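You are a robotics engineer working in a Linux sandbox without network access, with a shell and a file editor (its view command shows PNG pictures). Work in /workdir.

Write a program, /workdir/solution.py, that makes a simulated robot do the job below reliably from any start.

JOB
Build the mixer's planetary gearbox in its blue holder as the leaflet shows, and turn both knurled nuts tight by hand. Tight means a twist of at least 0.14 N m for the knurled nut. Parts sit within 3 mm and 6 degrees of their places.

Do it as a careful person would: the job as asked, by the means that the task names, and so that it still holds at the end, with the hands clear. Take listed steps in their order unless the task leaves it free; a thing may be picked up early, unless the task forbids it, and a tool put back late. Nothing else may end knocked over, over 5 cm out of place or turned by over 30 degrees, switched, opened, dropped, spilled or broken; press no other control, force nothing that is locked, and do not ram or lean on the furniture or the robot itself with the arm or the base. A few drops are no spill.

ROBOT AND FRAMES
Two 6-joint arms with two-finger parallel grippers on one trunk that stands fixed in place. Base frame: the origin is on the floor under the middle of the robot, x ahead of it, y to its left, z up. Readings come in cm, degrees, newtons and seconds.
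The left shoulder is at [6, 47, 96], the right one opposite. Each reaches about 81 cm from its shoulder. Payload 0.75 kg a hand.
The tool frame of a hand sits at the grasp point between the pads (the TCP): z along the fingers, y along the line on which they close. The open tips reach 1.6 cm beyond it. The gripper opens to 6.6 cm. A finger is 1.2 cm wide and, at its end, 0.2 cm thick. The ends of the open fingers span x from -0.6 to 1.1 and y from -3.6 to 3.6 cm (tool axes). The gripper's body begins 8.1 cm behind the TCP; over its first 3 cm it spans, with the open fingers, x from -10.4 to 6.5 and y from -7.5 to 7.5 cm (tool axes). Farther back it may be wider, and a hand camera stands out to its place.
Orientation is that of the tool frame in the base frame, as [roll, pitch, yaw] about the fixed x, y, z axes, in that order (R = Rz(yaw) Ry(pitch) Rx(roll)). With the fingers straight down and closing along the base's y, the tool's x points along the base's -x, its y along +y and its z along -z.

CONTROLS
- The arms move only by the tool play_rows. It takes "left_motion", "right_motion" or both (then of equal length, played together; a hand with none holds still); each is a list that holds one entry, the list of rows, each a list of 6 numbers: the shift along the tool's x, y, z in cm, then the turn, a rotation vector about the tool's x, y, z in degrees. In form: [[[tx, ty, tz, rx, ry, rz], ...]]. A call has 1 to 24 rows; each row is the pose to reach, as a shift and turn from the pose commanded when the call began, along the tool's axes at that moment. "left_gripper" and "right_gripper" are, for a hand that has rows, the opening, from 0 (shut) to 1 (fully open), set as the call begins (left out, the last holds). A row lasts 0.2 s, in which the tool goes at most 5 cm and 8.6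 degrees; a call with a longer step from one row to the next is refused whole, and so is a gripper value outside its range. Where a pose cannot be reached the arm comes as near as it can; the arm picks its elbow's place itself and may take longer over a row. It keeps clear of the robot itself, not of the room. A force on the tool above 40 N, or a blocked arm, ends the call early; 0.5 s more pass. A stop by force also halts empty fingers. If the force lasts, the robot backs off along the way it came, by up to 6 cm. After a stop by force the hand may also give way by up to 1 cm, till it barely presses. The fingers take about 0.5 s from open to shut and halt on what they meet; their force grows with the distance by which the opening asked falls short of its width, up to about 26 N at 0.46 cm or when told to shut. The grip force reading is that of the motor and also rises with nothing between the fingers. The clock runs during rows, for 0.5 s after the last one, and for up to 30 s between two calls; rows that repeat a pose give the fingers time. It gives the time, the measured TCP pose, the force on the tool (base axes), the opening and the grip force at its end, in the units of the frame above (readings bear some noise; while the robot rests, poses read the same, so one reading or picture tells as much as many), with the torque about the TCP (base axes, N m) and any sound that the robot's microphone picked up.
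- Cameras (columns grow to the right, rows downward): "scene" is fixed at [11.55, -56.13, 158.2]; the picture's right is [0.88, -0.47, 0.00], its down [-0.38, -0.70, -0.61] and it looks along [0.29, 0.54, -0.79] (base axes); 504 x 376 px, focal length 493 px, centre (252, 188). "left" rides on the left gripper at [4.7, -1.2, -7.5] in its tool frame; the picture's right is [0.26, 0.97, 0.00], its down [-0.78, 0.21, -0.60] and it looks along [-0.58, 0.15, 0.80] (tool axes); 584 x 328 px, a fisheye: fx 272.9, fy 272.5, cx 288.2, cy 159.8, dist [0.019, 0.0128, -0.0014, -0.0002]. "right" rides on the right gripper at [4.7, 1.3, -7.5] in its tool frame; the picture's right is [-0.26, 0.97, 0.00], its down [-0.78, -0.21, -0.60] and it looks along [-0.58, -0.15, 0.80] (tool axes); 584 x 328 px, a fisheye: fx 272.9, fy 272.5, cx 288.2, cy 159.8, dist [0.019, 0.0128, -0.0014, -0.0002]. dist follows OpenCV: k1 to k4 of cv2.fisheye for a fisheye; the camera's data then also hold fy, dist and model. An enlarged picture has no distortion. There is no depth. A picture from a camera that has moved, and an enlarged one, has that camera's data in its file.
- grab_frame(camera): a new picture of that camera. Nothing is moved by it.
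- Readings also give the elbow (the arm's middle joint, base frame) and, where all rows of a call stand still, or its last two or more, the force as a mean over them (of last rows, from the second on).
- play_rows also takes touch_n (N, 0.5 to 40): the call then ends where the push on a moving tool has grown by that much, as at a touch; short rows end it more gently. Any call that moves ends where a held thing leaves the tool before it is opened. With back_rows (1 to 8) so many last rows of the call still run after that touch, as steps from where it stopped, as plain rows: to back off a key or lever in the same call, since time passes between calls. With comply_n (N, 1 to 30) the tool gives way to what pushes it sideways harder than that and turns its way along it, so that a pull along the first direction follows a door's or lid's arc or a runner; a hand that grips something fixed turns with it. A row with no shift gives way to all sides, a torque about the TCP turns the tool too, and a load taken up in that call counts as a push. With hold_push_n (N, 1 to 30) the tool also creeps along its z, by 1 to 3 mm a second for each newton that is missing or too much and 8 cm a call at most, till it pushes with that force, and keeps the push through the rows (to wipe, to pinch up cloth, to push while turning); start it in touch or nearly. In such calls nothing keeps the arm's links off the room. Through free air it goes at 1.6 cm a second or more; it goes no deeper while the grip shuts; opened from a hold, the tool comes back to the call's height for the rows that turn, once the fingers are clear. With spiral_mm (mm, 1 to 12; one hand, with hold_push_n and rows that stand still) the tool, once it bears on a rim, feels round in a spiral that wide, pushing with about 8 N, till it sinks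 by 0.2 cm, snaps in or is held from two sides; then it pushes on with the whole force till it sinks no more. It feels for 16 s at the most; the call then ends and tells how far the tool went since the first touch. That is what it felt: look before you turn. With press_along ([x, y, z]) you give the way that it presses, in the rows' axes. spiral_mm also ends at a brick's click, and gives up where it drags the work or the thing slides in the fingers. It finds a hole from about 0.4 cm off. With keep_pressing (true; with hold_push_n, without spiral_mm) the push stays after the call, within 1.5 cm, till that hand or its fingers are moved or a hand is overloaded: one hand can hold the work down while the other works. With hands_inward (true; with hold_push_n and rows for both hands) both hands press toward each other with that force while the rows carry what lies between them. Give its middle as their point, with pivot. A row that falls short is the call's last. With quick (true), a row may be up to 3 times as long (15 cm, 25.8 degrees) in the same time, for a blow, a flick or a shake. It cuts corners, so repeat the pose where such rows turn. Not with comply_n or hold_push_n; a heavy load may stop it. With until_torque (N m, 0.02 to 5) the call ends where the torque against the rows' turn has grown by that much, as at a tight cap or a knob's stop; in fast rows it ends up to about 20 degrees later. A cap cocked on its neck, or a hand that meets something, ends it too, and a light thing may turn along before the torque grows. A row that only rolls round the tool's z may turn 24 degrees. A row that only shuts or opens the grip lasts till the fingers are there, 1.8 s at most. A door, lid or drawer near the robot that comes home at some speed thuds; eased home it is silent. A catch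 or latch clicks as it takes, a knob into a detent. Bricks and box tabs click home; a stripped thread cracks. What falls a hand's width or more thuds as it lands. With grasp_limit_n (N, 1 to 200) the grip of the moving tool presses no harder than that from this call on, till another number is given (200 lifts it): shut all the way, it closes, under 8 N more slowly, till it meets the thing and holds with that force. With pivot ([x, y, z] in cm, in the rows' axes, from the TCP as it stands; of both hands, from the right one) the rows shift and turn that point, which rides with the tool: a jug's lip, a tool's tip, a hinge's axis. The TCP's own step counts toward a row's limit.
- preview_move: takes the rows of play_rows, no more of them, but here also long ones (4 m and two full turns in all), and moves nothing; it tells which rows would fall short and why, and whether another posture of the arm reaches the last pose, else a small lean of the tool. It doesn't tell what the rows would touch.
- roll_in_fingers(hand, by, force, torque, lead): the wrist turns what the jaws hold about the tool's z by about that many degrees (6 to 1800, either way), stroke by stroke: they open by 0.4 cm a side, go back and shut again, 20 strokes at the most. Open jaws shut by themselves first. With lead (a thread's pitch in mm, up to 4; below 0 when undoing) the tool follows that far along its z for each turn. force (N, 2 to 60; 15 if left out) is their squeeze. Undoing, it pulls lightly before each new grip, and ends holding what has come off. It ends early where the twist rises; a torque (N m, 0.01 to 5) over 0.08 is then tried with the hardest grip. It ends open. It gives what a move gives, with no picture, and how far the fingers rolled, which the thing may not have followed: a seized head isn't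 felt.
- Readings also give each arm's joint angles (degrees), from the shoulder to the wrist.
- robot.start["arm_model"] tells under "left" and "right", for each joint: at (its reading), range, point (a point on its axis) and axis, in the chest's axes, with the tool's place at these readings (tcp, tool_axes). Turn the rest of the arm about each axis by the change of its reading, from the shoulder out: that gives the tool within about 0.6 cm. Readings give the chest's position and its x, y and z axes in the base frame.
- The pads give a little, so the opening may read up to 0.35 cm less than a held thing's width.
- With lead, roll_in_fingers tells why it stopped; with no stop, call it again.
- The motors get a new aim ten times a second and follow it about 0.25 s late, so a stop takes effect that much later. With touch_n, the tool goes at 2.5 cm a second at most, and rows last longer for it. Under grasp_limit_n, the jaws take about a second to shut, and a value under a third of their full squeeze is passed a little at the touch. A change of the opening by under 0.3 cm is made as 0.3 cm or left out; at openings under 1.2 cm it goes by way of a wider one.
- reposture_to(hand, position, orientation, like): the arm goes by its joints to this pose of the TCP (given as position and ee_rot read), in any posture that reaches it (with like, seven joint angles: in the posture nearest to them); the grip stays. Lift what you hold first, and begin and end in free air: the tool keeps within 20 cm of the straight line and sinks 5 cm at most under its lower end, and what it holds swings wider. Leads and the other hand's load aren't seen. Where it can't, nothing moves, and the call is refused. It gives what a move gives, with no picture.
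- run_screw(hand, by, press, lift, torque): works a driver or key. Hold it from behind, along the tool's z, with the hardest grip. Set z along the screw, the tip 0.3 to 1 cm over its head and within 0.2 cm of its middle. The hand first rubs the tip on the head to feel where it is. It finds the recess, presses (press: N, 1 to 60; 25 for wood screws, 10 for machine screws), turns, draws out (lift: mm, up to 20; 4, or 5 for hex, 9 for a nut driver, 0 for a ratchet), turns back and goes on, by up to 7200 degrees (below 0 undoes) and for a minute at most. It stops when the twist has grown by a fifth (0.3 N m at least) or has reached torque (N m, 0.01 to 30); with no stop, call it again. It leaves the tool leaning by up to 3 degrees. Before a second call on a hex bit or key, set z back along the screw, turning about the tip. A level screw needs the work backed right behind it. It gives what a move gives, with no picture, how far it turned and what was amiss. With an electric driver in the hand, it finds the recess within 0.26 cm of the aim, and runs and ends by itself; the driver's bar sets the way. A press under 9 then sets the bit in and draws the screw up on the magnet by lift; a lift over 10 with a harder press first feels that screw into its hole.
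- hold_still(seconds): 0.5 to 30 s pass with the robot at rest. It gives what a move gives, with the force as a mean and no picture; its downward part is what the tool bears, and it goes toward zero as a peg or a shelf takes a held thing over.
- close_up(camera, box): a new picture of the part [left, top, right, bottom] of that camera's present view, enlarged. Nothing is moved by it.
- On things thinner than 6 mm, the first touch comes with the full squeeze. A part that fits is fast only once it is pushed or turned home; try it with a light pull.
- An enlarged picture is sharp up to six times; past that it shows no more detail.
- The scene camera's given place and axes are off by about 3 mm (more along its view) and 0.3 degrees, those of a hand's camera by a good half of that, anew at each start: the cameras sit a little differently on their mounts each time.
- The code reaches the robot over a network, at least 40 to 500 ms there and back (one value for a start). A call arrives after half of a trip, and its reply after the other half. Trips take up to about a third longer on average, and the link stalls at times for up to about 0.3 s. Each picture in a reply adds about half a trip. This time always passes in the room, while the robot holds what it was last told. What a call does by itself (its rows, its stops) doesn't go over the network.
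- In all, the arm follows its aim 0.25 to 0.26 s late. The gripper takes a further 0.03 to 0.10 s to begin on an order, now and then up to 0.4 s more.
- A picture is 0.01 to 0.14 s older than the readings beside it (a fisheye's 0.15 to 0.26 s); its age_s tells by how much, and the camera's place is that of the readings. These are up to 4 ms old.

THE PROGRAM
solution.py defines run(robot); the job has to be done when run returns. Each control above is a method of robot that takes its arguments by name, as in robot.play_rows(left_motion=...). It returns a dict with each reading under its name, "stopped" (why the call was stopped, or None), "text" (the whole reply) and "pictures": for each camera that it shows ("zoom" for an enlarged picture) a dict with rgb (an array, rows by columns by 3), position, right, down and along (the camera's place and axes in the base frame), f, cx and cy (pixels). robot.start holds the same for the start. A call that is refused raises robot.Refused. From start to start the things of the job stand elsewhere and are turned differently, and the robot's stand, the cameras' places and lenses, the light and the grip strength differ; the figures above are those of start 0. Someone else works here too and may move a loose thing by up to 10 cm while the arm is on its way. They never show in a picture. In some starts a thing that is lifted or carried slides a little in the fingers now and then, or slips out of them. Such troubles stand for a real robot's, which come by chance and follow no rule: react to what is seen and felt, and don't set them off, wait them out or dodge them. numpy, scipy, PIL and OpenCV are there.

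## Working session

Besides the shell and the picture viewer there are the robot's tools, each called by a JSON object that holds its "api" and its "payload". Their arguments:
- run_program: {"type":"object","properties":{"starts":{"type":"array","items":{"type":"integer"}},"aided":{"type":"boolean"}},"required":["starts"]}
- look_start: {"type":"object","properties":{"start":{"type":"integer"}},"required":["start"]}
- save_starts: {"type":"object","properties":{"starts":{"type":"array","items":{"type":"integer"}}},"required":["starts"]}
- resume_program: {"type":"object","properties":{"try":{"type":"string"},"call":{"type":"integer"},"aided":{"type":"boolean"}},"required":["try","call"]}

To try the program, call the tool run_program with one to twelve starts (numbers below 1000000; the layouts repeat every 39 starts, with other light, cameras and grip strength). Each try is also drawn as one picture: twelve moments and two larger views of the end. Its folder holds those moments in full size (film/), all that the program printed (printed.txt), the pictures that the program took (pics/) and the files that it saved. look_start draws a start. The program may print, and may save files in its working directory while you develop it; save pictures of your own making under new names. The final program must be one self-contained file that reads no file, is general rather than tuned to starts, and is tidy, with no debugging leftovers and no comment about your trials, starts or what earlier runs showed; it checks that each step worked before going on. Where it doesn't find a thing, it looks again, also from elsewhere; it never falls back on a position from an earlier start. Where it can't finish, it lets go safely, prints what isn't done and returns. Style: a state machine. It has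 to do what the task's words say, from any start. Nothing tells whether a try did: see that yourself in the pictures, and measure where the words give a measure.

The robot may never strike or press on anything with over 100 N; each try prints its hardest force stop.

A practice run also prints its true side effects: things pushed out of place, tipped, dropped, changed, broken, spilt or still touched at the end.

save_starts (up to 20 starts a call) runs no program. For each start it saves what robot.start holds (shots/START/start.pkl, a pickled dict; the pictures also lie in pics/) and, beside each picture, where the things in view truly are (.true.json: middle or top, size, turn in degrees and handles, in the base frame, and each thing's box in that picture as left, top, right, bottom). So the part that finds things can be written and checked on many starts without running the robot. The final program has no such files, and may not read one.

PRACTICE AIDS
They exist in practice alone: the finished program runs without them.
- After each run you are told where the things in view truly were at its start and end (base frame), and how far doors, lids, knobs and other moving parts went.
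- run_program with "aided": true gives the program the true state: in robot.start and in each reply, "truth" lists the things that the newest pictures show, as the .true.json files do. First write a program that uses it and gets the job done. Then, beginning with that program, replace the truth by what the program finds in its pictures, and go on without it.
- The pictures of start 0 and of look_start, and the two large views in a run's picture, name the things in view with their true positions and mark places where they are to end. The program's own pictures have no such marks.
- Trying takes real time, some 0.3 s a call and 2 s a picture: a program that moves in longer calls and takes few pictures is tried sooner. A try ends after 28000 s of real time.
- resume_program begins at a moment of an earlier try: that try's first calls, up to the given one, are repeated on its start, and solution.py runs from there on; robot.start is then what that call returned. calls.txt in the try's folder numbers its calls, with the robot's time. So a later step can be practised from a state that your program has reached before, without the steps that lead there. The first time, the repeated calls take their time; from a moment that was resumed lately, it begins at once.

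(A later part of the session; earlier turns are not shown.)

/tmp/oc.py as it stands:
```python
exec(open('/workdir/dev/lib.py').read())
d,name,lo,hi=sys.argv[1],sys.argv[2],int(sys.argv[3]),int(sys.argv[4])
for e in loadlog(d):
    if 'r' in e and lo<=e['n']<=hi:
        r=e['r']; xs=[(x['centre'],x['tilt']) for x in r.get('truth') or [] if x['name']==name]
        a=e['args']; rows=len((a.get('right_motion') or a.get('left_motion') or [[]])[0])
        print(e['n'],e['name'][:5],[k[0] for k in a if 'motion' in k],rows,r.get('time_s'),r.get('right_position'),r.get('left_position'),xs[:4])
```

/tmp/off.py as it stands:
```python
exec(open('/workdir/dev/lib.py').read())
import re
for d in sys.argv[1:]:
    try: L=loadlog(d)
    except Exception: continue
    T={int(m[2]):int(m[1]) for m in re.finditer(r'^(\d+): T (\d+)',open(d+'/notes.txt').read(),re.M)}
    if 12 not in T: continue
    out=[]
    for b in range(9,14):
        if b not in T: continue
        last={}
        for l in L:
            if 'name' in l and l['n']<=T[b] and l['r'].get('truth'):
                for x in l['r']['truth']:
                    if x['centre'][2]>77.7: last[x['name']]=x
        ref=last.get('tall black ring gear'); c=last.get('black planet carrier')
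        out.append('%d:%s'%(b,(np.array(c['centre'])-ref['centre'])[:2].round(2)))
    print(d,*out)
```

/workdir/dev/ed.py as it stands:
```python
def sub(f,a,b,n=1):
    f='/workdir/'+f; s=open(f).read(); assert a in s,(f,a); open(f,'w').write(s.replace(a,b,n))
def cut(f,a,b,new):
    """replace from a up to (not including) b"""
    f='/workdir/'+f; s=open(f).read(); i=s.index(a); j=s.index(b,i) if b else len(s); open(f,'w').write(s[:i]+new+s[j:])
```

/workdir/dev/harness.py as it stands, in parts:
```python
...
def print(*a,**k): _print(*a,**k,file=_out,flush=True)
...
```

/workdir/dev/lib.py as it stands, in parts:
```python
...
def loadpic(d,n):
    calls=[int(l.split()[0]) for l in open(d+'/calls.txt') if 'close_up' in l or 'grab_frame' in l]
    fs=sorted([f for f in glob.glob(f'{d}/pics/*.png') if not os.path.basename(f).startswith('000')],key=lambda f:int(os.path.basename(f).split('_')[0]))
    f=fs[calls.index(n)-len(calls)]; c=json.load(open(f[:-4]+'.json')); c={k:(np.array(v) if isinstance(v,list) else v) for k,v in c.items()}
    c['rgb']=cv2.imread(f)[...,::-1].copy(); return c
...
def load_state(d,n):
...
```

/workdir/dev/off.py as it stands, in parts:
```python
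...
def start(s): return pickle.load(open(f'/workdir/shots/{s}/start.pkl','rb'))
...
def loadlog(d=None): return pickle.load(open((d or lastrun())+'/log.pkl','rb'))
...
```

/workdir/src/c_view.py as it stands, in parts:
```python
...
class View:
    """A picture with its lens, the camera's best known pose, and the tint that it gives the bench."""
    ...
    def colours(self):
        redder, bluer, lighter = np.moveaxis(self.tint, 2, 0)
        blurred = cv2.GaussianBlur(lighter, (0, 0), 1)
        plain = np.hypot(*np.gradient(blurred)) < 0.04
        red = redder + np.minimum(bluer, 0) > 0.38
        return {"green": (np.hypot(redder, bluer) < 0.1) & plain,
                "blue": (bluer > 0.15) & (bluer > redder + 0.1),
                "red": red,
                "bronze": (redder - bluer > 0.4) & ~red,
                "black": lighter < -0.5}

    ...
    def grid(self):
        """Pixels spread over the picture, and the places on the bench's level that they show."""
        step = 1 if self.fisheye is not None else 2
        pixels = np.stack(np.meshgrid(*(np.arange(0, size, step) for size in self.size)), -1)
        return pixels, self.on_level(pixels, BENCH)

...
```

```bash
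cd /workdir; cat src/d_parts.py; grep -n "grab_frame" runs/048_start46/calls.txt | head -14
```

```text
# ----------------------------------------------------------------------------------------------
# The holder and the parts. Each frame lies on the axis, at the bottom; ears lie along its y.
# ----------------------------------------------------------------------------------------------


def rectangle(x, y):
    return np.array([[x, y], [-x, y], [-x, -y], [x, -y]])


def holder_shape():
    shape = Shape(0.2).box((-4.2, 4.2), (-5.5, 5.5), (0, 0.6)).outline(rectangle(4.17, 5.46), 0.58)
    shape.outline(rectangle(2.65, 3.1), 3.6).outline(rectangle(2.65, 3.1), 0.6)
    shape.outline(rectangle(0.5, 2.8) - (3.45, 0), 0.65).circle(1.0, 2.36)
    for side in (-1, 1):
        shape.box((side * 1.9, side * 2.65), (-3.1, 3.1), (0, 3.6))
        shape.box((-2.65, 2.65), (side * 2.35, side * 3.1), (0, 3.6))
        shape.line((side * 1.9, -3.1, 3.6), (side * 1.9, 3.1, 3.6))
        shape.line((-1.7, side * 2.35, 3.6), (1.7, side * 2.35, 3.6))
    for corner, bolt in zip(rectangle(2.65, 3.1), rectangle(3.4, 4.7)):
        shape.line((*corner, 0.6), (*corner, 3.6))
        shape.outline(heading(np.arange(6) * 60.0)[:, :2] * 0.425 + bolt, 0.9)
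        shape.tube(0.37, 0, 0.9, at=bolt)
    return shape


def add_ears(shape, low, high, holes=True):
    for side, at in zip((-1, 1), STUDS):
        angles = np.arange(-135.0, 136, 15) + 90 * side
        shape.tube(0.62, low, high, 0.28 * holes, at).barrel(0.62, low, high, at)
        shape.circle(0.62, low, at, angles).circle(0.62, high, at, angles)
        shape.box((-0.35, 0.35), (side * 2.7, side * 3.1), (low, high))
        if holes:
            shape.circle(0.37, high, at)
    return shape


def housing_shape():
    shape = add_ears(Shape().drum(2.8, 1.4, 2.6, 1.62), 1.4, 2.6, holes=False)
    shape.tube(1.7, 0, 1.7, 0.82).circle(1.705, 2.6).circle(1.62, 1.7).circle(0.82, 1.7)
    for at in STUDS:
        shape.pin(0.245, 2.6, 7.52, at)
    return shape


def ring_shape(height):
    return add_ears(Shape().drum(2.8, 0, height, 2.35), 0, height)


def cover_shape():
    shape = add_ears(Shape().drum(2.8, 0, 0.7, 0.55), 0, 0.7).drum(1.47, 0.7, 1.58, 1.12)
    return shape.circle(1.2, 1.58).circle(0.55, 0.88)


def carrier_shape(pins, low, high, top, *shaft):
    """The shaft is given by pieces: radius, lower and upper end."""
    shape = Shape(0.1).drum(2.15, low, high - 0.045).circle(2.105, high)
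    for radius, lower, upper in shaft:
        shape.tube(radius, lower - 0.1, upper).barrel(radius, lower, upper).circle(radius + 0.01, lower)
    for at in pin_places(pins):
        shape.pin(0.29, high, top, at)
    return shape


def pin_places(count):
    return heading(np.arange(count) * 360 / count)[:, :2] * 1.5


def bearing_shape(radius, height, bore, seal):
    shape = Shape(0.08).drum(radius, 0, height - 0.04, bore).circle(bore, height - 0.04)
    for edge in (bore + 0.045, *seal, radius - 0.043):
        shape.circle(edge, height)
    return shape


def planet_shape(height):
    shape = Shape(0.06).tube(0.85, 0, height, 0.3).teeth(18, 0.96, 0.78, height)
    shape.circle(0.38, height).circle(0.31, height - 0.07).barrel(0.97, 0, height)
    return shape.circle(0.97, 0, angles=np.arange(18) * 20.0)


def pinion_shape():
    shape = Shape(0.08).tube(0.55, 0, 1.0).teeth(12, 0.68, 0.48, 1.0).barrel(0.66, 0, 1.0)
    return shape.circle(0.66, 0, angles=np.arange(12) * 30.0).pin(0.39, 1.0, 3.8)


def nut_shape():
    ridges = np.arange(30) * 12.0
    shape = Shape(0.05).tube(0.89, 1.8, 1.9, 0.33).tube(0.94, 1.0, 1.81, 0.27).barrel(1.015, 1.0, 1.82)
    for (radius, half, z), way in itertools.product(((0.922, 0.034, 1.9), (0.977, 0.047, 1.83)), (-1, 1)):
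        out, side = heading(ridges), heading(ridges + 90) * way
        shape.add(out * radius + side * half + UP * z, unit(out - 1.1 * side))
    shape.circle(1.015, 1.0, angles=ridges).circle(0.325, 1.9).circle(0.279, 1.84)
    return shape.tube(0.6, 0, 1.0).barrel(0.6, 0, 1.0).circle(0.6, 0)


def block_shape():
    corners = rectangle(2.28, 9.6)
    shape = Shape(0.25).box((-2.28, 2.28), (-9.6, 9.6), (0, 2.72)).outline(corners, 0).outline(corners, 2.72)
    return shape.circle(0.95, 2.72, (0, -6.5)).circle(0.95, 2.72, (0, 6.5))


@dataclass(eq=False)
class Kind:
    name: str
    shape: Shape
    colour: str
    height: float
    width: float  # between the fingers
    grip: float  # how low the fingertips come, above its bottom
    period: float  # the turn after which it looks the same, 0 for any
    eared: bool = False
    reversible: bool = False
    lying: tuple = ()  # the tilts at which it rests when it has tipped over

    @property
    def size(self):
        return 8.1 if self.eared else max(self.height, self.width)

    @property
    def phases(self):
        """Turns to try, so that one of them lays its teeth about right."""
        return np.arange(3) * self.period / 3 if 0 < self.period <= 30 else [0]

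    def least_match(self, frame):
        """Chance lays many edges of a planet or of a small part on its side, and few of a large one."""
        if tipped(frame):
            return 0.55 if self.size < 4 else 0.43
        return 0.58 if self.size < 2 else 0.5

    def middle(self, frame):
        return carry(frame, UP * self.height / 2)

    def heights(self, frame):
        """How high its lowest and its highest point lie."""
        return np.sort(carry(frame, self.shape.skin)[:, 2])[[0, -1]]


STUDS = np.array([[0, -3.42], [0, 3.42]])
HOLDER = holder_shape()
HOUSING = Kind("housing", housing_shape(), "steel", 7.5, 5.6, 1.6, 180, eared=True)
LARGE_BEARING = Kind("large bearing", bearing_shape(1.6, 0.9, 0.753, (0.957, 1.425)), "red",
                     0.9, 3.2, 0.45, 0, reversible=True)
OUTPUT_CARRIER = Kind("output carrier", carrier_shape(4, 4.31, 4.85, 6.0, (0.67, 0.1, 1.5), (0.725, 1.52, 4.31)),
                      "steel", 6.0, 4.3, 4.0, 90, lying=(71,))
STEEL_PLANET = Kind("steel planet", planet_shape(1.2), "steel",
                    1.2, 1.8, 0.55, 20, reversible=True, lying=(90,))
TALL_RING = Kind("tall black ring gear", ring_shape(2.0), "black",
                 2.0, 5.6, 0.7, 180, eared=True, reversible=True)
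BLACK_CARRIER = Kind("black planet carrier", carrier_shape(3, 1.36, 1.77, 2.6, (0.65, 0.1, 1.36)), "black",
                     2.6, 4.3, 1.25, 120, lying=(42,))
BRONZE_PLANET = Kind("bronze planet", planet_shape(0.9), "bronze",
                     0.9, 1.8, 0.3, 20, reversible=True, lying=(90,))
SHORT_RING = Kind("short bronze ring gear", ring_shape(1.4), "bronze",
                  1.4, 5.6, 0.3, 180, eared=True, reversible=True)
PINION = Kind("motor pinion", pinion_shape(), "steel", 3.8, 0.78, 2.8, 30, lying=(95,))
COVER = Kind("end cover", cover_shape(), "steel", 1.58, 2.94, 0.85, 180, eared=True)
SMALL_BEARING = Kind("small bearing", bearing_shape(1.1, 0.7, 0.4, (0.58, 0.985)), "red",
                     0.7, 2.2, 0.2, 0, reversible=True)
NUT = Kind("knurled nut", nut_shape(), "bronze", 1.9, 2.0, 1.0, 12, lying=(90, 68))
BLOCK = Kind("wooden block", block_shape(), "bronze", 2.72, 19.2, 0, 180)
PARTS = [HOUSING, LARGE_BEARING, OUTPUT_CARRIER, STEEL_PLANET, TALL_RING, BLACK_CARRIER,
         BRONZE_PLANET, SHORT_RING, PINION, COVER, SMALL_BEARING, NUT]


# ----------------------------------------------------------------------------------------------
# The gripper, in the tool's frame.
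# ----------------------------------------------------------------------------------------------

FULL_OPENING = 6.6
PINCH = np.array([0.41, 0, 1.15])
FINGER = [(1.6, -0.09, 0.91, 0, 0.18), (-1, -1.04, 1.42, 0.26, 1.35),
          (-4.5, -2.8, 2.0, 0.48, 2.9), (-8.1, -3.2, 2.9, 0.6, 3.6)]


@functools.lru_cache(maxsize=None)
def fingers(opening):
    """Both fingers, from their sections: height, least and most x, inner and outer y."""
    shape = Shape(0.08)
    for side in (-1, 1):
        sections = [np.array([(x, side * (opening / 2 + y), z) for x, y in
                              ((back, inner), (front, inner), (front, outer), (back, outer))])
                    for z, back, front, inner, outer in FINGER]
        for lower, upper in itertools.pairwise(sections):
            shape.hull(np.vstack([lower, upper]))
        tip, above = sections[:2]
        shape.line(tip[0], tip[1]).line(tip[1], tip[2]).line(tip[0], above[0]).line(tip[2], above[2])
    return shape


def palm_shape():
    shape = Shape().box((-3.6, 3.6), (-7.5, 7.5), (-12, -8.1)).box((2, 6.7), (-3.6, 3.6), (-12, -6.9))
    shape.hull([(x, y, z) for y in (-2.4, 2.4)
                for x, z in ((-3, -8.1), (-10.5, -9.4), (-12, -12), (-9, -15), (-3, -15))])
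    return shape.box((-4, 4), (-4, 4), (-24, -12))


PALM = palm_shape()
TIP_CORNERS = np.array([(x, 0, FINGER[0][0]) for x in FINGER[0][1:3]])
HAND_CORNERS = np.vstack([PINCH, *PALM.corners])
1:1 0.2 s grab_frame
47:47 109.3 s grab_frame
56:56 123.1 s grab_frame
60:60 127.4 s grab_frame
65:65 132.5 s grab_frame
72:72 147.9 s grab_frame
77:77 156.4 s grab_frame
83:83 165.7 s grab_frame
88:88 175.8 s grab_frame
94:94 188.9 s grab_frame
106:106 217.2 s grab_frame
112:112 229.9 s grab_frame
116:116 235.9 s grab_frame
122:122 244.6 s grab_frame
```

```bash
cd /workdir; cat dev/harness.py | sed -n 1,80p; cat > /tmp/w.py <<'E'
exec(open('/workdir/dev/lib.py').read())
d=sys.argv[1]; j=load_state(d,[int(f[-8:-4]) for f in sorted(glob.glob(d+'/state_*'))][0])
ims=[]
for n in map(int,sys.argv[3:]):
    arm=j.arms[int(sys.argv[2])]; p=loadpic(d,n); v=View(p,None,arm.lens.bench)
    im=v.rgb.copy(); m=np.zeros_like(im); m[v.colours['green']]=(0,160,0); m[v.colours['bronze']]=(200,150,0); m[v.colours['red']]=(255,0,0); m[v.colours['blue']]=(0,0,255)
    ims.append(cv2.resize(np.hstack([im,m]),(int(2*im.shape[1]*328/im.shape[0]),328)))
    print(n,arm.lens.bench)
W=max(i.shape[1] for i in ims)
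cv2.imwrite('v/a.png',np.vstack([np.pad(i,((0,0),(0,W-i.shape[1]),(0,0))) for i in ims])[...,::-1])
E
python3 /tmp/w.py runs/048_start46 1 56 60 65
```

```text
# ---- development harness ----
import pickle, time, os, traceback
np.set_printoptions(precision=2, suppress=True, linewidth=220)
class DBG: n=0; views=[]; log=[]; robot=None; t0=time.time(); truth={}; last=None
_print=print; _out=open('notes.txt','w')
def print(*a,**k): _print(*a,**k,file=_out,flush=True)
def note(*a):
    print('%d:'%DBG.n, *[('%.2f'%x if isinstance(x,(float,np.floating)) else x) for x in a])
class Proxy:
    def __init__(s,r): s._r=r; s.start=r.start; s.Refused=r.Refused; s._truth(r.start)
    def _truth(s,r):
        if r.get('truth'): DBG.last=r['truth']
    def __getattr__(s,name):
        f=getattr(s._r,name)
        def call(**k):
            DBG.n+=1; r=f(**k); s._truth(r)
            ex=[l for l in r['text'].split('\n') if not l.startswith(('left_','right_','chest','time_s','truth')) and 'joints allow' not in l and 'cx and cy' not in l and 'stops so far' not in l]
            if ex and name not in('close_up','grab_frame'): print('%d: !!'%DBG.n,name,ex)
            DBG.log.append(dict(n=DBG.n,name=name,args=k,r={a:b for a,b in r.items() if a not in('pictures','text')}))
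            return r
        return call
_init=View.__init__
def _vinit(s,picture,frame=None,bench=None):
    _init(s,picture,frame,picture.get('bench',bench)); s.n=DBG.n; s.marks=[]; s.meta={k:v for k,v in picture.items() if k!='rgb'}; s.meta['bench']=s.bench
    DBG.log.append(dict(view=s.n,meta=s.meta,frame=s.frame))
    flush_views(); DBG.views.append(s)
View.__init__=_vinit
def flush_views(keep=3):
    while len(DBG.views)>keep:
        v=DBG.views.pop(0)
        if not v.marks: continue
        im=cv2.resize((255*(v.rgb/255.)**.8).astype(np.uint8),None,fx=1.5,fy=1.5,interpolation=cv2.INTER_CUBIC)
        for k,px in enumerate(v.marks[-4:]):
            for u in (px+.5)*1.5-.5: cv2.circle(im,tuple(np.round(u*16).astype(int).tolist()),13,[(255,0,0),(0,255,255),(255,0,255),(255,255,0)][k],-1,cv2.LINE_AA,4)
        cv2.imwrite('dbg_%04d.jpg'%v.n,im[...,::-1])
_fit=fit
def fit(views,bodies,pivot,spread,others=(),*a,**k):
    r=_fit(views,bodies,pivot,spread,others,*a,**k)
    for v in views:
        key=tuple(id(b[0]) for b in bodies); px=v.edges([(s,r.motion@f) for s,f in bodies],others)[1]
        if getattr(v,'key',None)==key:
            if r.match>=v.best: v.marks[-1]=px; v.best=r.match
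        else: v.marks.append(px); v.key=key; v.best=r.match
        DBG.log.append(dict(fit=v.n,meta=v.meta,frame=v.frame,bodies=[(shape_name(s),f) for s,f in bodies],others=[(shape_name(s),f,g) for s,f,g in [*others,*v.blockers]],motion=r.motion,match=r.match))
    return r
KINDS_BY={'gearbox housing':HOUSING,'large ball bearing':LARGE_BEARING,'output carrier':OUTPUT_CARRIER,'steel planet gear':STEEL_PLANET,'tall black ring gear':TALL_RING,'black planet carrier':BLACK_CARRIER,'bronze planet gear':BRONZE_PLANET,'short bronze ring gear':SHORT_RING,'motor pinion':PINION,'gearbox end cover':COVER,'small ball bearing':SMALL_BEARING,'knurled nut':NUT}
def shape_name(s):
    for n,k in globals().items():
        if k is s or (isinstance(k,Kind) and k.shape is s): return n
    return round(2*abs(s.corners[0][0][1]),1) if len(s.corners)==6 else None
def true_thing(x):
    k=KINDS_BY[x['name']]; return Thing(k,pose([*x['centre'][:2],x['foot_top_z'][0]],yaw=x['yaw']+90*k.eared))
def show_truth(kind):
    for x in DBG.last or []:
        if KINDS_BY.get(x['name']) is kind: print('   truth',x['centre'],x['foot_top_z'],'yaw',x['yaw'],'tilt',x['tilt'])
def dump(job):
    flush_views(0); pickle.dump(DBG.log,open('log.pkl','wb')); _print('real %.0f s, cpu %.0f s, calls %d'%(time.time()-DBG.t0,time.process_time(),DBG.n))
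_drive=Arm.drive
def _d(s,path,**k):
    q0=s.angles.copy(); l0=s.lead; pl=s.play.copy()
    try: return _drive(s,path,**k)
    finally: DBG.log.append(dict(drive=DBG.n,arm=s.name,q0=q0,lead0=l0,aim=np.array(path[-1]),q=s.angles.copy(),lead=s.lead,lag=s.lag.copy(),play=pl,force=s.force,n=len(path)))
Arm.drive=_d
class _P(pickle.Pickler):
    def persistent_id(s,o):
        if isinstance(o,Proxy): return ('robot',)
        if isinstance(o,(Kind,enum.Enum)) or (isinstance(o,Shape) and o is HOLDER) or (isinstance(o,type) and o.__module__==__name__):
            if isinstance(o,enum.Enum): return ('e',type(o).__name__,o.name)
            for n,k in globals().items():
                if k is o: return ('g',n)
        if isinstance(o,View): return ('view',getattr(o,'role','scene'),o.meta)
class _U(pickle.Unpickler):
    def persistent_load(s,p):
        if p[0]=='robot': return DBG.robot
        if p[0]=='g': return globals()[p[1]]
        if p[0]=='e': return globals()[p[1]][p[2]]
        return View({**p[2],'rgb':np.zeros((328,584,3) if p[2].get('model')=='fisheye' else (376,504,3),np.uint8)})
def checkpoint(job):
    with open('state_%04d.pkl'%DBG.n,'wb') as f: _P(f).dump((DBG.n,job))
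def restore():
56 [-0.12 -0.26  5.47]
60 [-0.12 -0.26  5.47]
65 [-0.12 -0.26  5.47]
```

View /workdir/v/a.png

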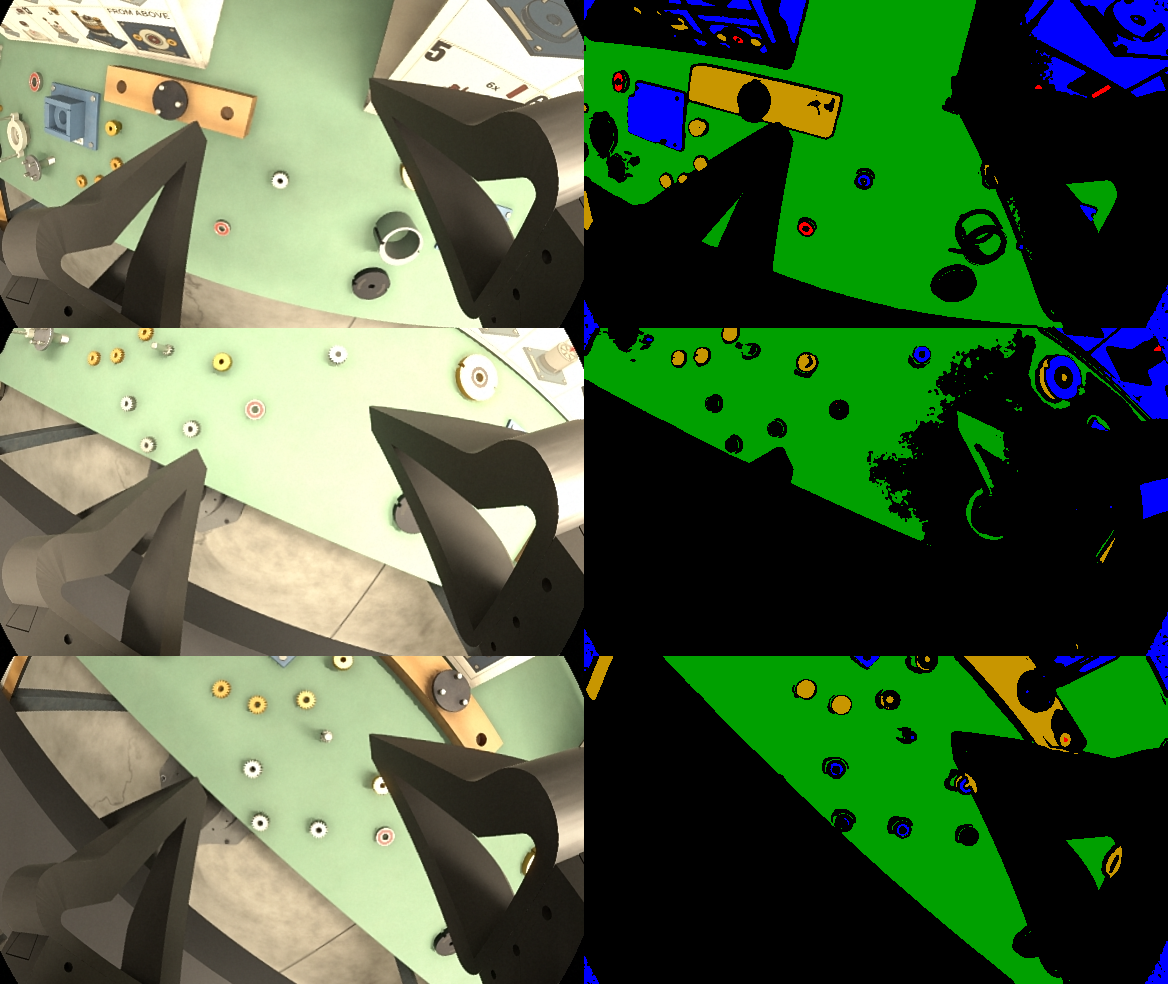

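```bash
cd /workdir; grep -an "ident" runs/048_start46/notes.txt | awk -F'ident' '{split($2,a," "); print}' | grep -av "/0.00 .*/0.00 .*/0.00\|^[^/]*/[^/]*/0.00" | grep -a "ident [0-9.]* \(steel planet\|motor pinion\)" | cut -c1-120 | head -40; sed -n '/^140:/,/^440:/p' runs/048_start46/notes.txt | grep -a "==\|locate\|lacking" | cut -c1-150 | tail -22
```

```text
12:49:   ident 2.0 steel planet:0/0.74/0.62 motor pinion:0/0.32/0.00
21:53:   ident 1.3 motor pinion:1/0.73/1.07 steel planet:0/0.24/0.00
36:66:   ident 1.1 motor pinion:0/0.71/0.74
77:99:   ident 2.4 steel planet:0/0.67/0.36 steel planet:95/0.44/0.00 steel planet:92/0.44/0.00
94:108:   ident 2.1 steel planet:0/0.71/0.48 steel planet:96/0.52/0.00 steel planet:94/0.39/0.00
95:109:   ident 1.3 motor pinion:0/0.74/1.10 steel planet:93/0.31/0.00 steel planet:92/0.25/0.00
121:130:   ident 2.9 steel planet:96/0.58/0.19 steel planet:95/0.50/0.00 end cover:0/0.14/0.00
134:139:   ident 5.8 steel planet:90/0.64/0.40 steel planet:90/0.65/0.00 tall black ring gear:0/0.29/0.00
231:291:   ident 1.0 motor pinion:0/0.74/0.84
232:292:   ident 0.8 motor pinion:0/0.50/0.14
253:306:   ident 1.9 steel planet:0/0.72/0.53 steel planet:95/0.52/0.00 steel planet:90/0.41/0.00
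298:347:   ident 2.2 steel planet:0/0.86/0.85 motor pinion:0/0.42/0.00 steel planet:91/0.36/0.00
305:349:   ident 2.2 steel planet:0/0.86/0.89 steel planet:89/0.66/0.00 steel planet:95/0.43/0.00
314:353:   ident 0.9 motor pinion:0/0.69/0.92
318:355:   ident 2.0 steel planet:0/0.87/0.92 motor pinion:0/0.36/0.00 steel planet:91/0.31/0.00
362:374:   ident 1.9 steel planet:0/0.72/0.54 steel planet:92/0.56/0.14 steel planet:90/0.51/0.00
363:375:   ident 2.3 steel planet:0/0.74/0.66 steel planet:93/0.30/0.00 steel planet:93/0.28/0.00
364:375:   ident 2.1 steel planet:1/0.74/0.67 steel planet:92/0.45/0.00 motor pinion:0/0.24/0.00
379:400:   ident 0.8 motor pinion:0/0.51/0.14
407:416:   ident 2.1 steel planet:0/0.80/0.84 steel planet:87/0.37/0.00 steel planet:91/0.37/0.00
408:416:   ident 2.1 steel planet:0/0.77/0.76 steel planet:93/0.42/0.00 steel planet:93/0.40/0.00
409:416:   ident 2.2 steel planet:0/0.79/0.80 steel planet:89/0.43/0.00 steel planet:91/0.38/0.00
427:440:   ident 2.0 steel planet:0/0.79/0.81 steel planet:92/0.36/0.00 steel planet:92/0.33/0.00
433:444:   ident 2.1 steel planet:1/0.77/0.74 steel planet:92/0.31/0.00 steel planet:95/0.31/0.00
434:444:   ident 2.0 motor pinion:0/0.80/1.35 bronze planet:0/0.82/0.00 steel planet:94/0.33/0.00
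437:445:   ident 2.0 steel planet:0/0.82/0.89 steel planet:92/0.35/0.00 steel planet:86/0.34/0.00
438:445:   ident 2.1 steel planet:0/0.80/0.83 steel planet:93/0.39/0.00 steel planet:93/0.26/0.00
439:445:   ident 2.1 steel planet:0/0.78/0.77 steel planet:92/0.41/0.00 steel planet:92/0.30/0.00
474:491:   ident 2.1 steel planet:0/0.81/0.88 steel planet:91/0.39/0.00 steel planet:95/0.39/0.00
479:493:   ident 0.9 motor pinion:0/0.75/1.15
493:503:   ident 2.1 steel planet:0/0.77/0.75 steel planet:90/0.40/0.00 steel planet:91/0.31/0.00
494:503:   ident 2.2 steel planet:0/0.77/0.76 steel planet:89/0.42/0.00 steel planet:90/0.34/0.00
503:519:   ident 0.9 motor pinion:0/0.79/1.30
506:521:   ident 2.0 steel planet:0/0.85/0.88 steel planet:101/0.63/0.00 motor pinion:0/0.42/0.00
519:538:   ident 1.8 steel planet:1/0.80/0.84 steel planet:93/0.39/0.00 steel planet:90/0.39/0.00
535:548:   ident 2.0 steel planet:1/0.76/0.73 steel planet:93/0.40/0.00 motor pinion:1/0.26/0.00
536:548:   ident 2.1 steel planet:0/0.77/0.75 steel planet:92/0.42/0.00 motor pinion:1/0.29/0.00
544:563:   ident 1.0 motor pinion:0/0.73/1.06
567:577:   ident 2.1 steel planet:0/0.76/0.71 steel planet:88/0.31/0.00 motor pinion:1/0.28/0.00
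568:577:   ident 2.1 steel planet:0/0.78/0.77 steel planet:91/0.40/0.00 steel planet:90/0.30/0.00
320: lacking ['steel planet']
327: lacking ['steel planet']
335: lacking ['steel planet']
339: lacking ['steel planet']
349: lacking ['steel planet']
356: lacking ['steel planet']
364: lacking ['steel planet']
371: lacking ['steel planet']
376: == motor pinion right -20 180 280 0.47 ASIDE [ 41.14 -17.06  75.9 ] 0.00
379: locate motor pinion 0.55 [ 0.09 -0.73 -0.84 -0.03 -0.04 -0.  ]
382: locate motor pinion 0.42 [-0.04 -0.08 -1.09  0.    0.02 10.  ]
386: == steel planet left -30 100 180 1.03  [ 31.79 -14.51  74.6 ] 0.00
391: locate steel planet 0.86 [ 0.11  0.01 -0.58  0.09 -0.06  0.57]
395: lacking ['steel planet']
405: lacking ['steel planet']
412: lacking ['steel planet']
417: == motor pinion right -15 90 260 1.23 ASIDE [ 40.25 -17.32  76.6 ] 0.00
420: locate motor pinion 0.49 [ 0.53 -0.66 -1.44  0.26  0.09 -0.67]
423: locate motor pinion 0.33 [ 0.1  -0.1  -0.26  0.06 -0.01  4.92]
427: == steel planet right -30 280 190 1.42  [ 35.87 -19.43  74.6 ] 0.00
430: locate steel planet 0.89 [-0.08 -0.23 -0.25 -0.02 -0.01 -0.03]
434: lacking ['steel planet']
```

```bash
cd /workdir; cat > /tmp/p.py <<'E'
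exec(open('dev/ed.py').read())
sub('src/c_view.py','''                "blue": (bluer > 0.15) & (bluer > redder + 0.1),
''','''                "blue": (bluer > 0.15) & (bluer > redder + 0.1) & ~white,
''')
sub('src/c_view.py','''        red = redder + np.minimum(bluer, 0) > 0.38
''','''        red = redder + np.minimum(bluer, 0) > 0.38
        white = self.smooth[..., 2] < self.smooth[..., 0] + 4
''')
E
python3 /tmp/p.py; cat > /tmp/w2.py <<'E'
exec(open('/workdir/dev/lib.py').read())
d=sys.argv[1]; L={l['view']:l for l in loadlog(d) if 'view' in l}
ims=[]
for n in map(int,sys.argv[2:]):
    v=View(loadpic(d,n),None,L[n]['meta']['bench'])
    im=v.rgb.copy(); m=np.zeros_like(im); m[v.colours['green']]=(0,160,0); m[v.colours['bronze']]=(200,150,0); m[v.colours['red']]=(255,0,0); m[v.colours['blue']]=(0,0,255)
    im=cv2.resize(np.hstack([im,m]),(640,320),interpolation=cv2.INTER_AREA); cv2.putText(im,str(n),(5,20),0,.7,(255,0,255),2); ims.append(im)
ims+=[ims[0]*0]*(len(ims)%2)
cv2.imwrite('v/a.png',np.vstack([np.hstack(ims[i:i+2]) for i in range(0,len(ims),2)])[...,::-1])
E
python3 /tmp/w2.py runs/048_start46 57 66 130 139 292 391 400 444
```

```text
(no output)
```

View /workdir/v/a.png

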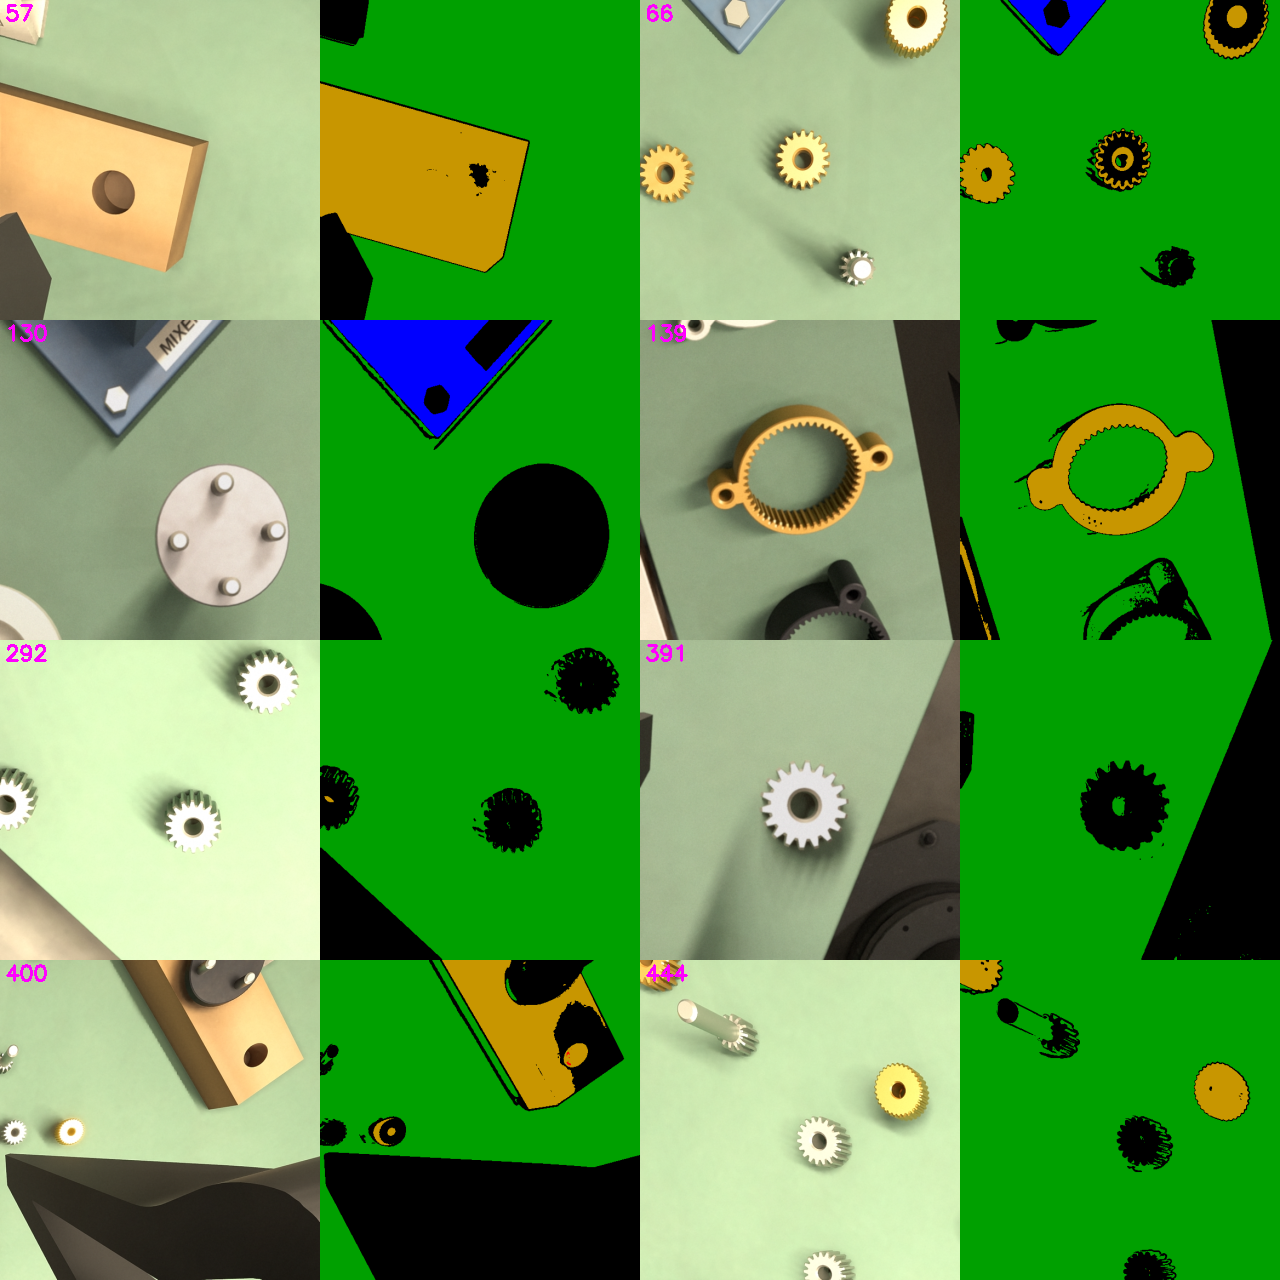

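```bash
cd /workdir; cat > /tmp/br.py <<'E'
exec(open('/workdir/dev/lib.py').read())
R=[]
for d in sorted(glob.glob('shots/*')):
    s=pickle.load(open(d+'/start.pkl','rb'))
    for c,p in s['pictures'].items():
        try: v=View(p)
        except Exception as e: continue
        r,b,l=np.moveaxis(v.tint,2,0); old=(b>.15)&(b>r+.1)
        pl=v.grid[1]; px=v.grid[0]; m=(abs(pl[...,0]-50)<12)&(abs(pl[...,1])<17)&old[px[...,1],px[...,0]]
        m=ndimage.binary_opening(m,iterations=2)
        if m.sum()<30: continue
        q=v.smooth[px[m][:,1],px[m][:,0]]; ra=(q[:,2]+8)/(q[:,0]+8)
        R.append((round(float(np.median(ra)),2),round(float(np.percentile(ra,15)),2),d[6:],c,v.bench.round(2).tolist(),int(m.sum())))
R.sort(); print(len(R)); [print(r) for r in R[:22]]; print(R[len(R)//2])
E
python3 /tmp/br.py
```

```text
231
(1.04, 1.0, '134', 'left', [-0.10000000149011612, -0.23000000417232513, 5.230000019073486], 489)
(1.08, 1.03, '8', 'left', [-0.14000000059604645, -0.25, 5.079999923706055], 133)
(1.11, 1.07, '14', 'scene', [-0.14000000059604645, -0.23999999463558197, 5.269999980926514], 321)
(1.12, 1.06, '14', 'left', [-0.14000000059604645, -0.23999999463558197, 5.239999771118164], 2156)
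(1.13, 1.08, '170', 'left', [-0.11999999731779099, -0.2199999988079071, 5.099999904632568], 2628)
(1.13, 1.09, '11', 'scene', [-0.10000000149011612, -0.27000001072883606, 5.130000114440918], 342)
(1.14, 1.07, '0', 'left', [-0.15000000596046448, -0.23999999463558197, 5.050000190734863], 136)
(1.14, 1.08, '132', 'left', [-0.12999999523162842, -0.25, 4.909999847412109], 2707)
(1.15, 1.08, '134', 'right', [-0.10999999940395355, -0.23999999463558197, 5.329999923706055], 2185)
(1.15, 1.1, '1', 'left', [-0.15000000596046448, -0.20999999344348907, 5.159999847412109], 846)
(1.15, 1.1, '78', 'scene', [-0.1599999964237213, -0.25999999046325684, 5.010000228881836], 366)
(1.16, 1.07, '128', 'scene', [-0.12999999523162842, -0.23000000417232513, 5.119999885559082], 285)
(1.16, 1.1, '11', 'left', [-0.11999999731779099, -0.25, 5.139999866485596], 1347)
(1.16, 1.11, '128', 'left', [-0.10999999940395355, -0.25, 5.099999904632568], 2047)
(1.17, 1.1, '131', 'scene', [-0.11999999731779099, -0.20000000298023224, 5.25], 363)
(1.17, 1.13, '2', 'scene', [-0.12999999523162842, -0.23999999463558197, 5.170000076293945], 370)
(1.19, 1.06, '9', 'right', [-0.12999999523162842, -0.2199999988079071, 4.989999771118164], 837)
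(1.19, 1.11, '175', 'left', [-0.15000000596046448, -0.2199999988079071, 5.230000019073486], 2335)
(1.19, 1.12, '6', 'left', [-0.14000000059604645, -0.25, 5.099999904632568], 1624)
(1.2, 1.1, '128', 'right', [-0.12999999523162842, -0.23000000417232513, 5.070000171661377], 484)
(1.2, 1.11, '169', 'scene', [-0.15000000596046448, -0.2199999988079071, 5.170000076293945], 302)
(1.2, 1.13, '94', 'scene', [-0.1599999964237213, -0.2199999988079071, 5.159999847412109], 253)
(1.32, 1.24, '95', 'right', [-0.18000000715255737, -0.20000000298023224, 5.130000114440918], 1982)
```

```bash
cd /workdir; cat runs/04[0-8]_*/notes.txt | grep -a "locate motor pinion" | awk '{print $5}' | sort -n | head -20 | tr '\n' ' '; echo; cat runs/04[0-8]_*/notes.txt | grep -ao "ident [0-9.]* motor pinion:[0-9]/[0-9.]*/[0-9.]*" | grep -v "/0.00$" | cut -d/ -f2 | sort -n | uniq -c | head -20 | tr '\n' ';'; echo; grep -a "ident\|lacking\|==\|locate\|pick:" runs/048_start92/notes.txt | sed -n '/== output/,$p' | grep -av "ident [0-9.]* [a-np-z]\|ident [0-9.]*$" | cut -c1-140 | head -50
```

```text
0.01 0.33 0.42 0.49 0.55 0.57 0.58 0.59 0.59 0.63 0.63 0.64 0.64 0.64 0.65 0.65 0.66 0.67 0.68 0.68 
      2 0.50;      2 0.51;      1 0.54;      2 0.57;      2 0.58;      2 0.59;      1 0.60;      3 0.62;      1 0.63;      6 0.64;      7 0.65;      7 0.66;      3 0.67;      2 0.68;      3 0.69;      5 0.70;     11 0.71;     13 0.72;      9 0.73;      9 0.74;
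187: == output carrier right -35 0 250 1.68  [ 32.91 -21.73  77.  ] 0.00
190: locate output carrier 0.04 [ 0.06  0.99 -0.44 -0.04  0.04  0.92]
pick: the output carrier is not where it was
194: lacking ['output carrier']
200: lacking ['output carrier']
204: lacking ['output carrier']
208: lacking ['output carrier']
211:   ident 3.3 output carrier:0/0.36/0.00 black planet carrier:0/0.29/0.00 steel planet:0/0.24/0.00
215:   ident 9.6 output carrier:68/0.33/0.00 motor pinion:1/0.27/0.00 output carrier:73/0.09/0.00
217: lacking ['output carrier']
220: lacking ['output carrier']
227: lacking ['output carrier']
232: lacking ['output carrier']
237: lacking ['output carrier']
240: lacking ['output carrier']
243: lacking ['output carrier']
248:   ident 5.8 output carrier:61/0.47/0.65 black planet carrier:0/0.62/0.00 motor pinion:0/0.38/0.00
249: == output carrier right -45 190 260 2.66  [ 41.77 -25.93  76.02] 61.35
251: locate output carrier 0.23 [ 0.01  0.21 -0.82 -0.58  0.28 -2.52]
pick: the output carrier is not where it was
255: lacking ['output carrier']
259:   ident 4.6 output carrier:0/0.33/0.00 motor pinion:0/0.23/0.00 end cover:0/0.19/0.00
260: lacking ['output carrier']
264: lacking ['output carrier']
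268: lacking ['output carrier']
271: lacking ['output carrier']
277:   ident 3.2 output carrier:0/0.12/0.00
278:   ident 9.3 output carrier:73/0.16/0.00 output carrier:71/0.15/0.00 output carrier:71/0.07/0.00
279: lacking ['output carrier']
286: lacking ['output carrier']
291: lacking ['output carrier']
296: lacking ['output carrier']
299: lacking ['output carrier']
303: lacking ['output carrier']
309: lacking ['output carrier']
313: lacking ['output carrier']
317: lacking ['output carrier']
323: lacking ['output carrier']
327:   ident 5.8 output carrier:72/0.25/0.00 motor pinion:0/0.25/0.00 output carrier:71/0.23/0.00
330:   ident 15.1 output carrier:74/0.33/0.00 black planet carrier:0/0.14/0.00 tall black ring gear:0/0.14/0.00
331: lacking ['output carrier']
335:   ident 5.8 output carrier:74/0.50/0.00 black planet carrier:0/0.24/0.00 end cover:0/0.22/0.00
337:   ident 5.5 output carrier:72/0.31/0.00 black planet carrier:0/0.23/0.00 end cover:0/0.21/0.00
338:   ident 3.7 output carrier:75/0.40/0.00 motor pinion:0/0.18/0.00 black planet carrier:0/0.18/0.00
338: lacking ['output carrier']
343:   ident 4.0 output carrier:73/0.23/0.00 output carrier:72/0.19/0.00 output carrier:70/0.19/0.00
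344: lacking ['output carrier']
349: lacking ['output carrier']
352: lacking ['output carrier']
356: lacking ['output carrier']
```

```bash
cd /workdir; python3 /tmp/w2.py runs/048_start92 190 211 248 251 259 335; python3 /tmp/oc.py runs/048_start92 "output carrier" 180 260 | head; grep -a "^19[4-9]\|^20[0-9]" runs/048_start92/notes.txt | cut -c1-130 | head -20
```

```text
180 play_ ['l'] 2 359.7 [29.2, -47.88, 104.5] [45.07, 10.48, 80.48] [([32.4, -22.0, 77.0], 0)]
181 play_ ['l'] 1 360.7 [29.2, -47.88, 104.5] [45.06, 10.49, 80.5] [([32.4, -22.0, 77.0], 0)]
182 close [] 0 None None None [([32.4, -22.0, 77.0], 0)]
183 play_ ['l'] 1 362.6 [29.2, -47.88, 104.5] [45.11, 10.48, 80.53] [([32.4, -22.0, 77.0], 0)]
184 play_ ['l'] 8 365.1 [29.2, -47.88, 104.5] [45.15, 10.49, 81.79] [([32.4, -22.0, 77.0], 0)]
185 play_ ['l'] 8 367.6 [29.2, -47.88, 104.5] [45.1, 10.53, 85.77] [([32.4, -22.0, 77.0], 0)]
186 play_ ['l'] 1 368.8 [29.2, -47.88, 104.5] [45.17, 10.48, 85.94] [([32.4, -22.0, 77.0], 0)]
187 close [] 0 None None None [([32.4, -22.0, 77.0], 0)]
188 play_ ['l'] 21 375.2 [29.2, -47.88, 104.5] [30.38, 46.94, 104.31] [([32.4, -22.0, 77.0], 0)]
189 play_ ['r'] 18 379.6 [33.32, -22.31, 83.71] [30.26, 46.99, 104.27] [([38.9, -25.5, 77.0], 179)]
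194: lacking ['output carrier']
197:   ident 4.6 black planet carrier:0/0.65/0.00 output carrier:0/0.30/0.00 output carrier:69/0.19/0.00
198:   ident 2.3 motor pinion:0/0.74/1.13 small bearing:0/0.58/0.73 steel planet:0/0.39/0.00
198:   ident 2.0 steel planet:0/0.78/0.79 motor pinion:0/0.27/0.00
198:   ident 1.9 steel planet:0/0.80/0.00 motor pinion:0/0.28/0.00
198:   ident 1.8 small bearing:0/0.85/1.61 steel planet:0/0.38/0.00
199:   ident 2.0 steel planet:0/0.82/0.90 motor pinion:0/0.34/0.00
199:   ident 2.3 motor pinion:0/0.66/0.62 small bearing:0/0.56/0.61 steel planet:0/0.34/0.00
199:   ident 1.5 steel planet:0/0.49/0.00
199:   ident 1.3 steel planet:0/0.62/0.00
200:   ident 4.6 black planet carrier:1/0.63/0.00 output carrier:0/0.25/0.00 output carrier:73/0.22/0.00
200: lacking ['output carrier']
203:   ident 4.6 black planet carrier:0/0.70/0.00 output carrier:0/0.27/0.00 tall black ring gear:0/0.23/0.00
204:   ident 2.3 motor pinion:0/0.72/1.05 small bearing:0/0.57/0.68 steel planet:0/0.31/0.00
204:   ident 2.0 steel planet:0/0.93/1.08 motor pinion:0/0.41/0.00
204:   ident 2.1 steel planet:0/0.29/0.00 bronze planet:0/0.29/0.00 motor pinion:1/0.25/0.00
204:   ident 1.5 steel planet:0/0.45/0.00
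204:   ident 1.6 small bearing:0/0.84/1.54 steel planet:0/0.48/0.00
204: lacking ['output carrier']
206: block 0.72 321 18.92
```

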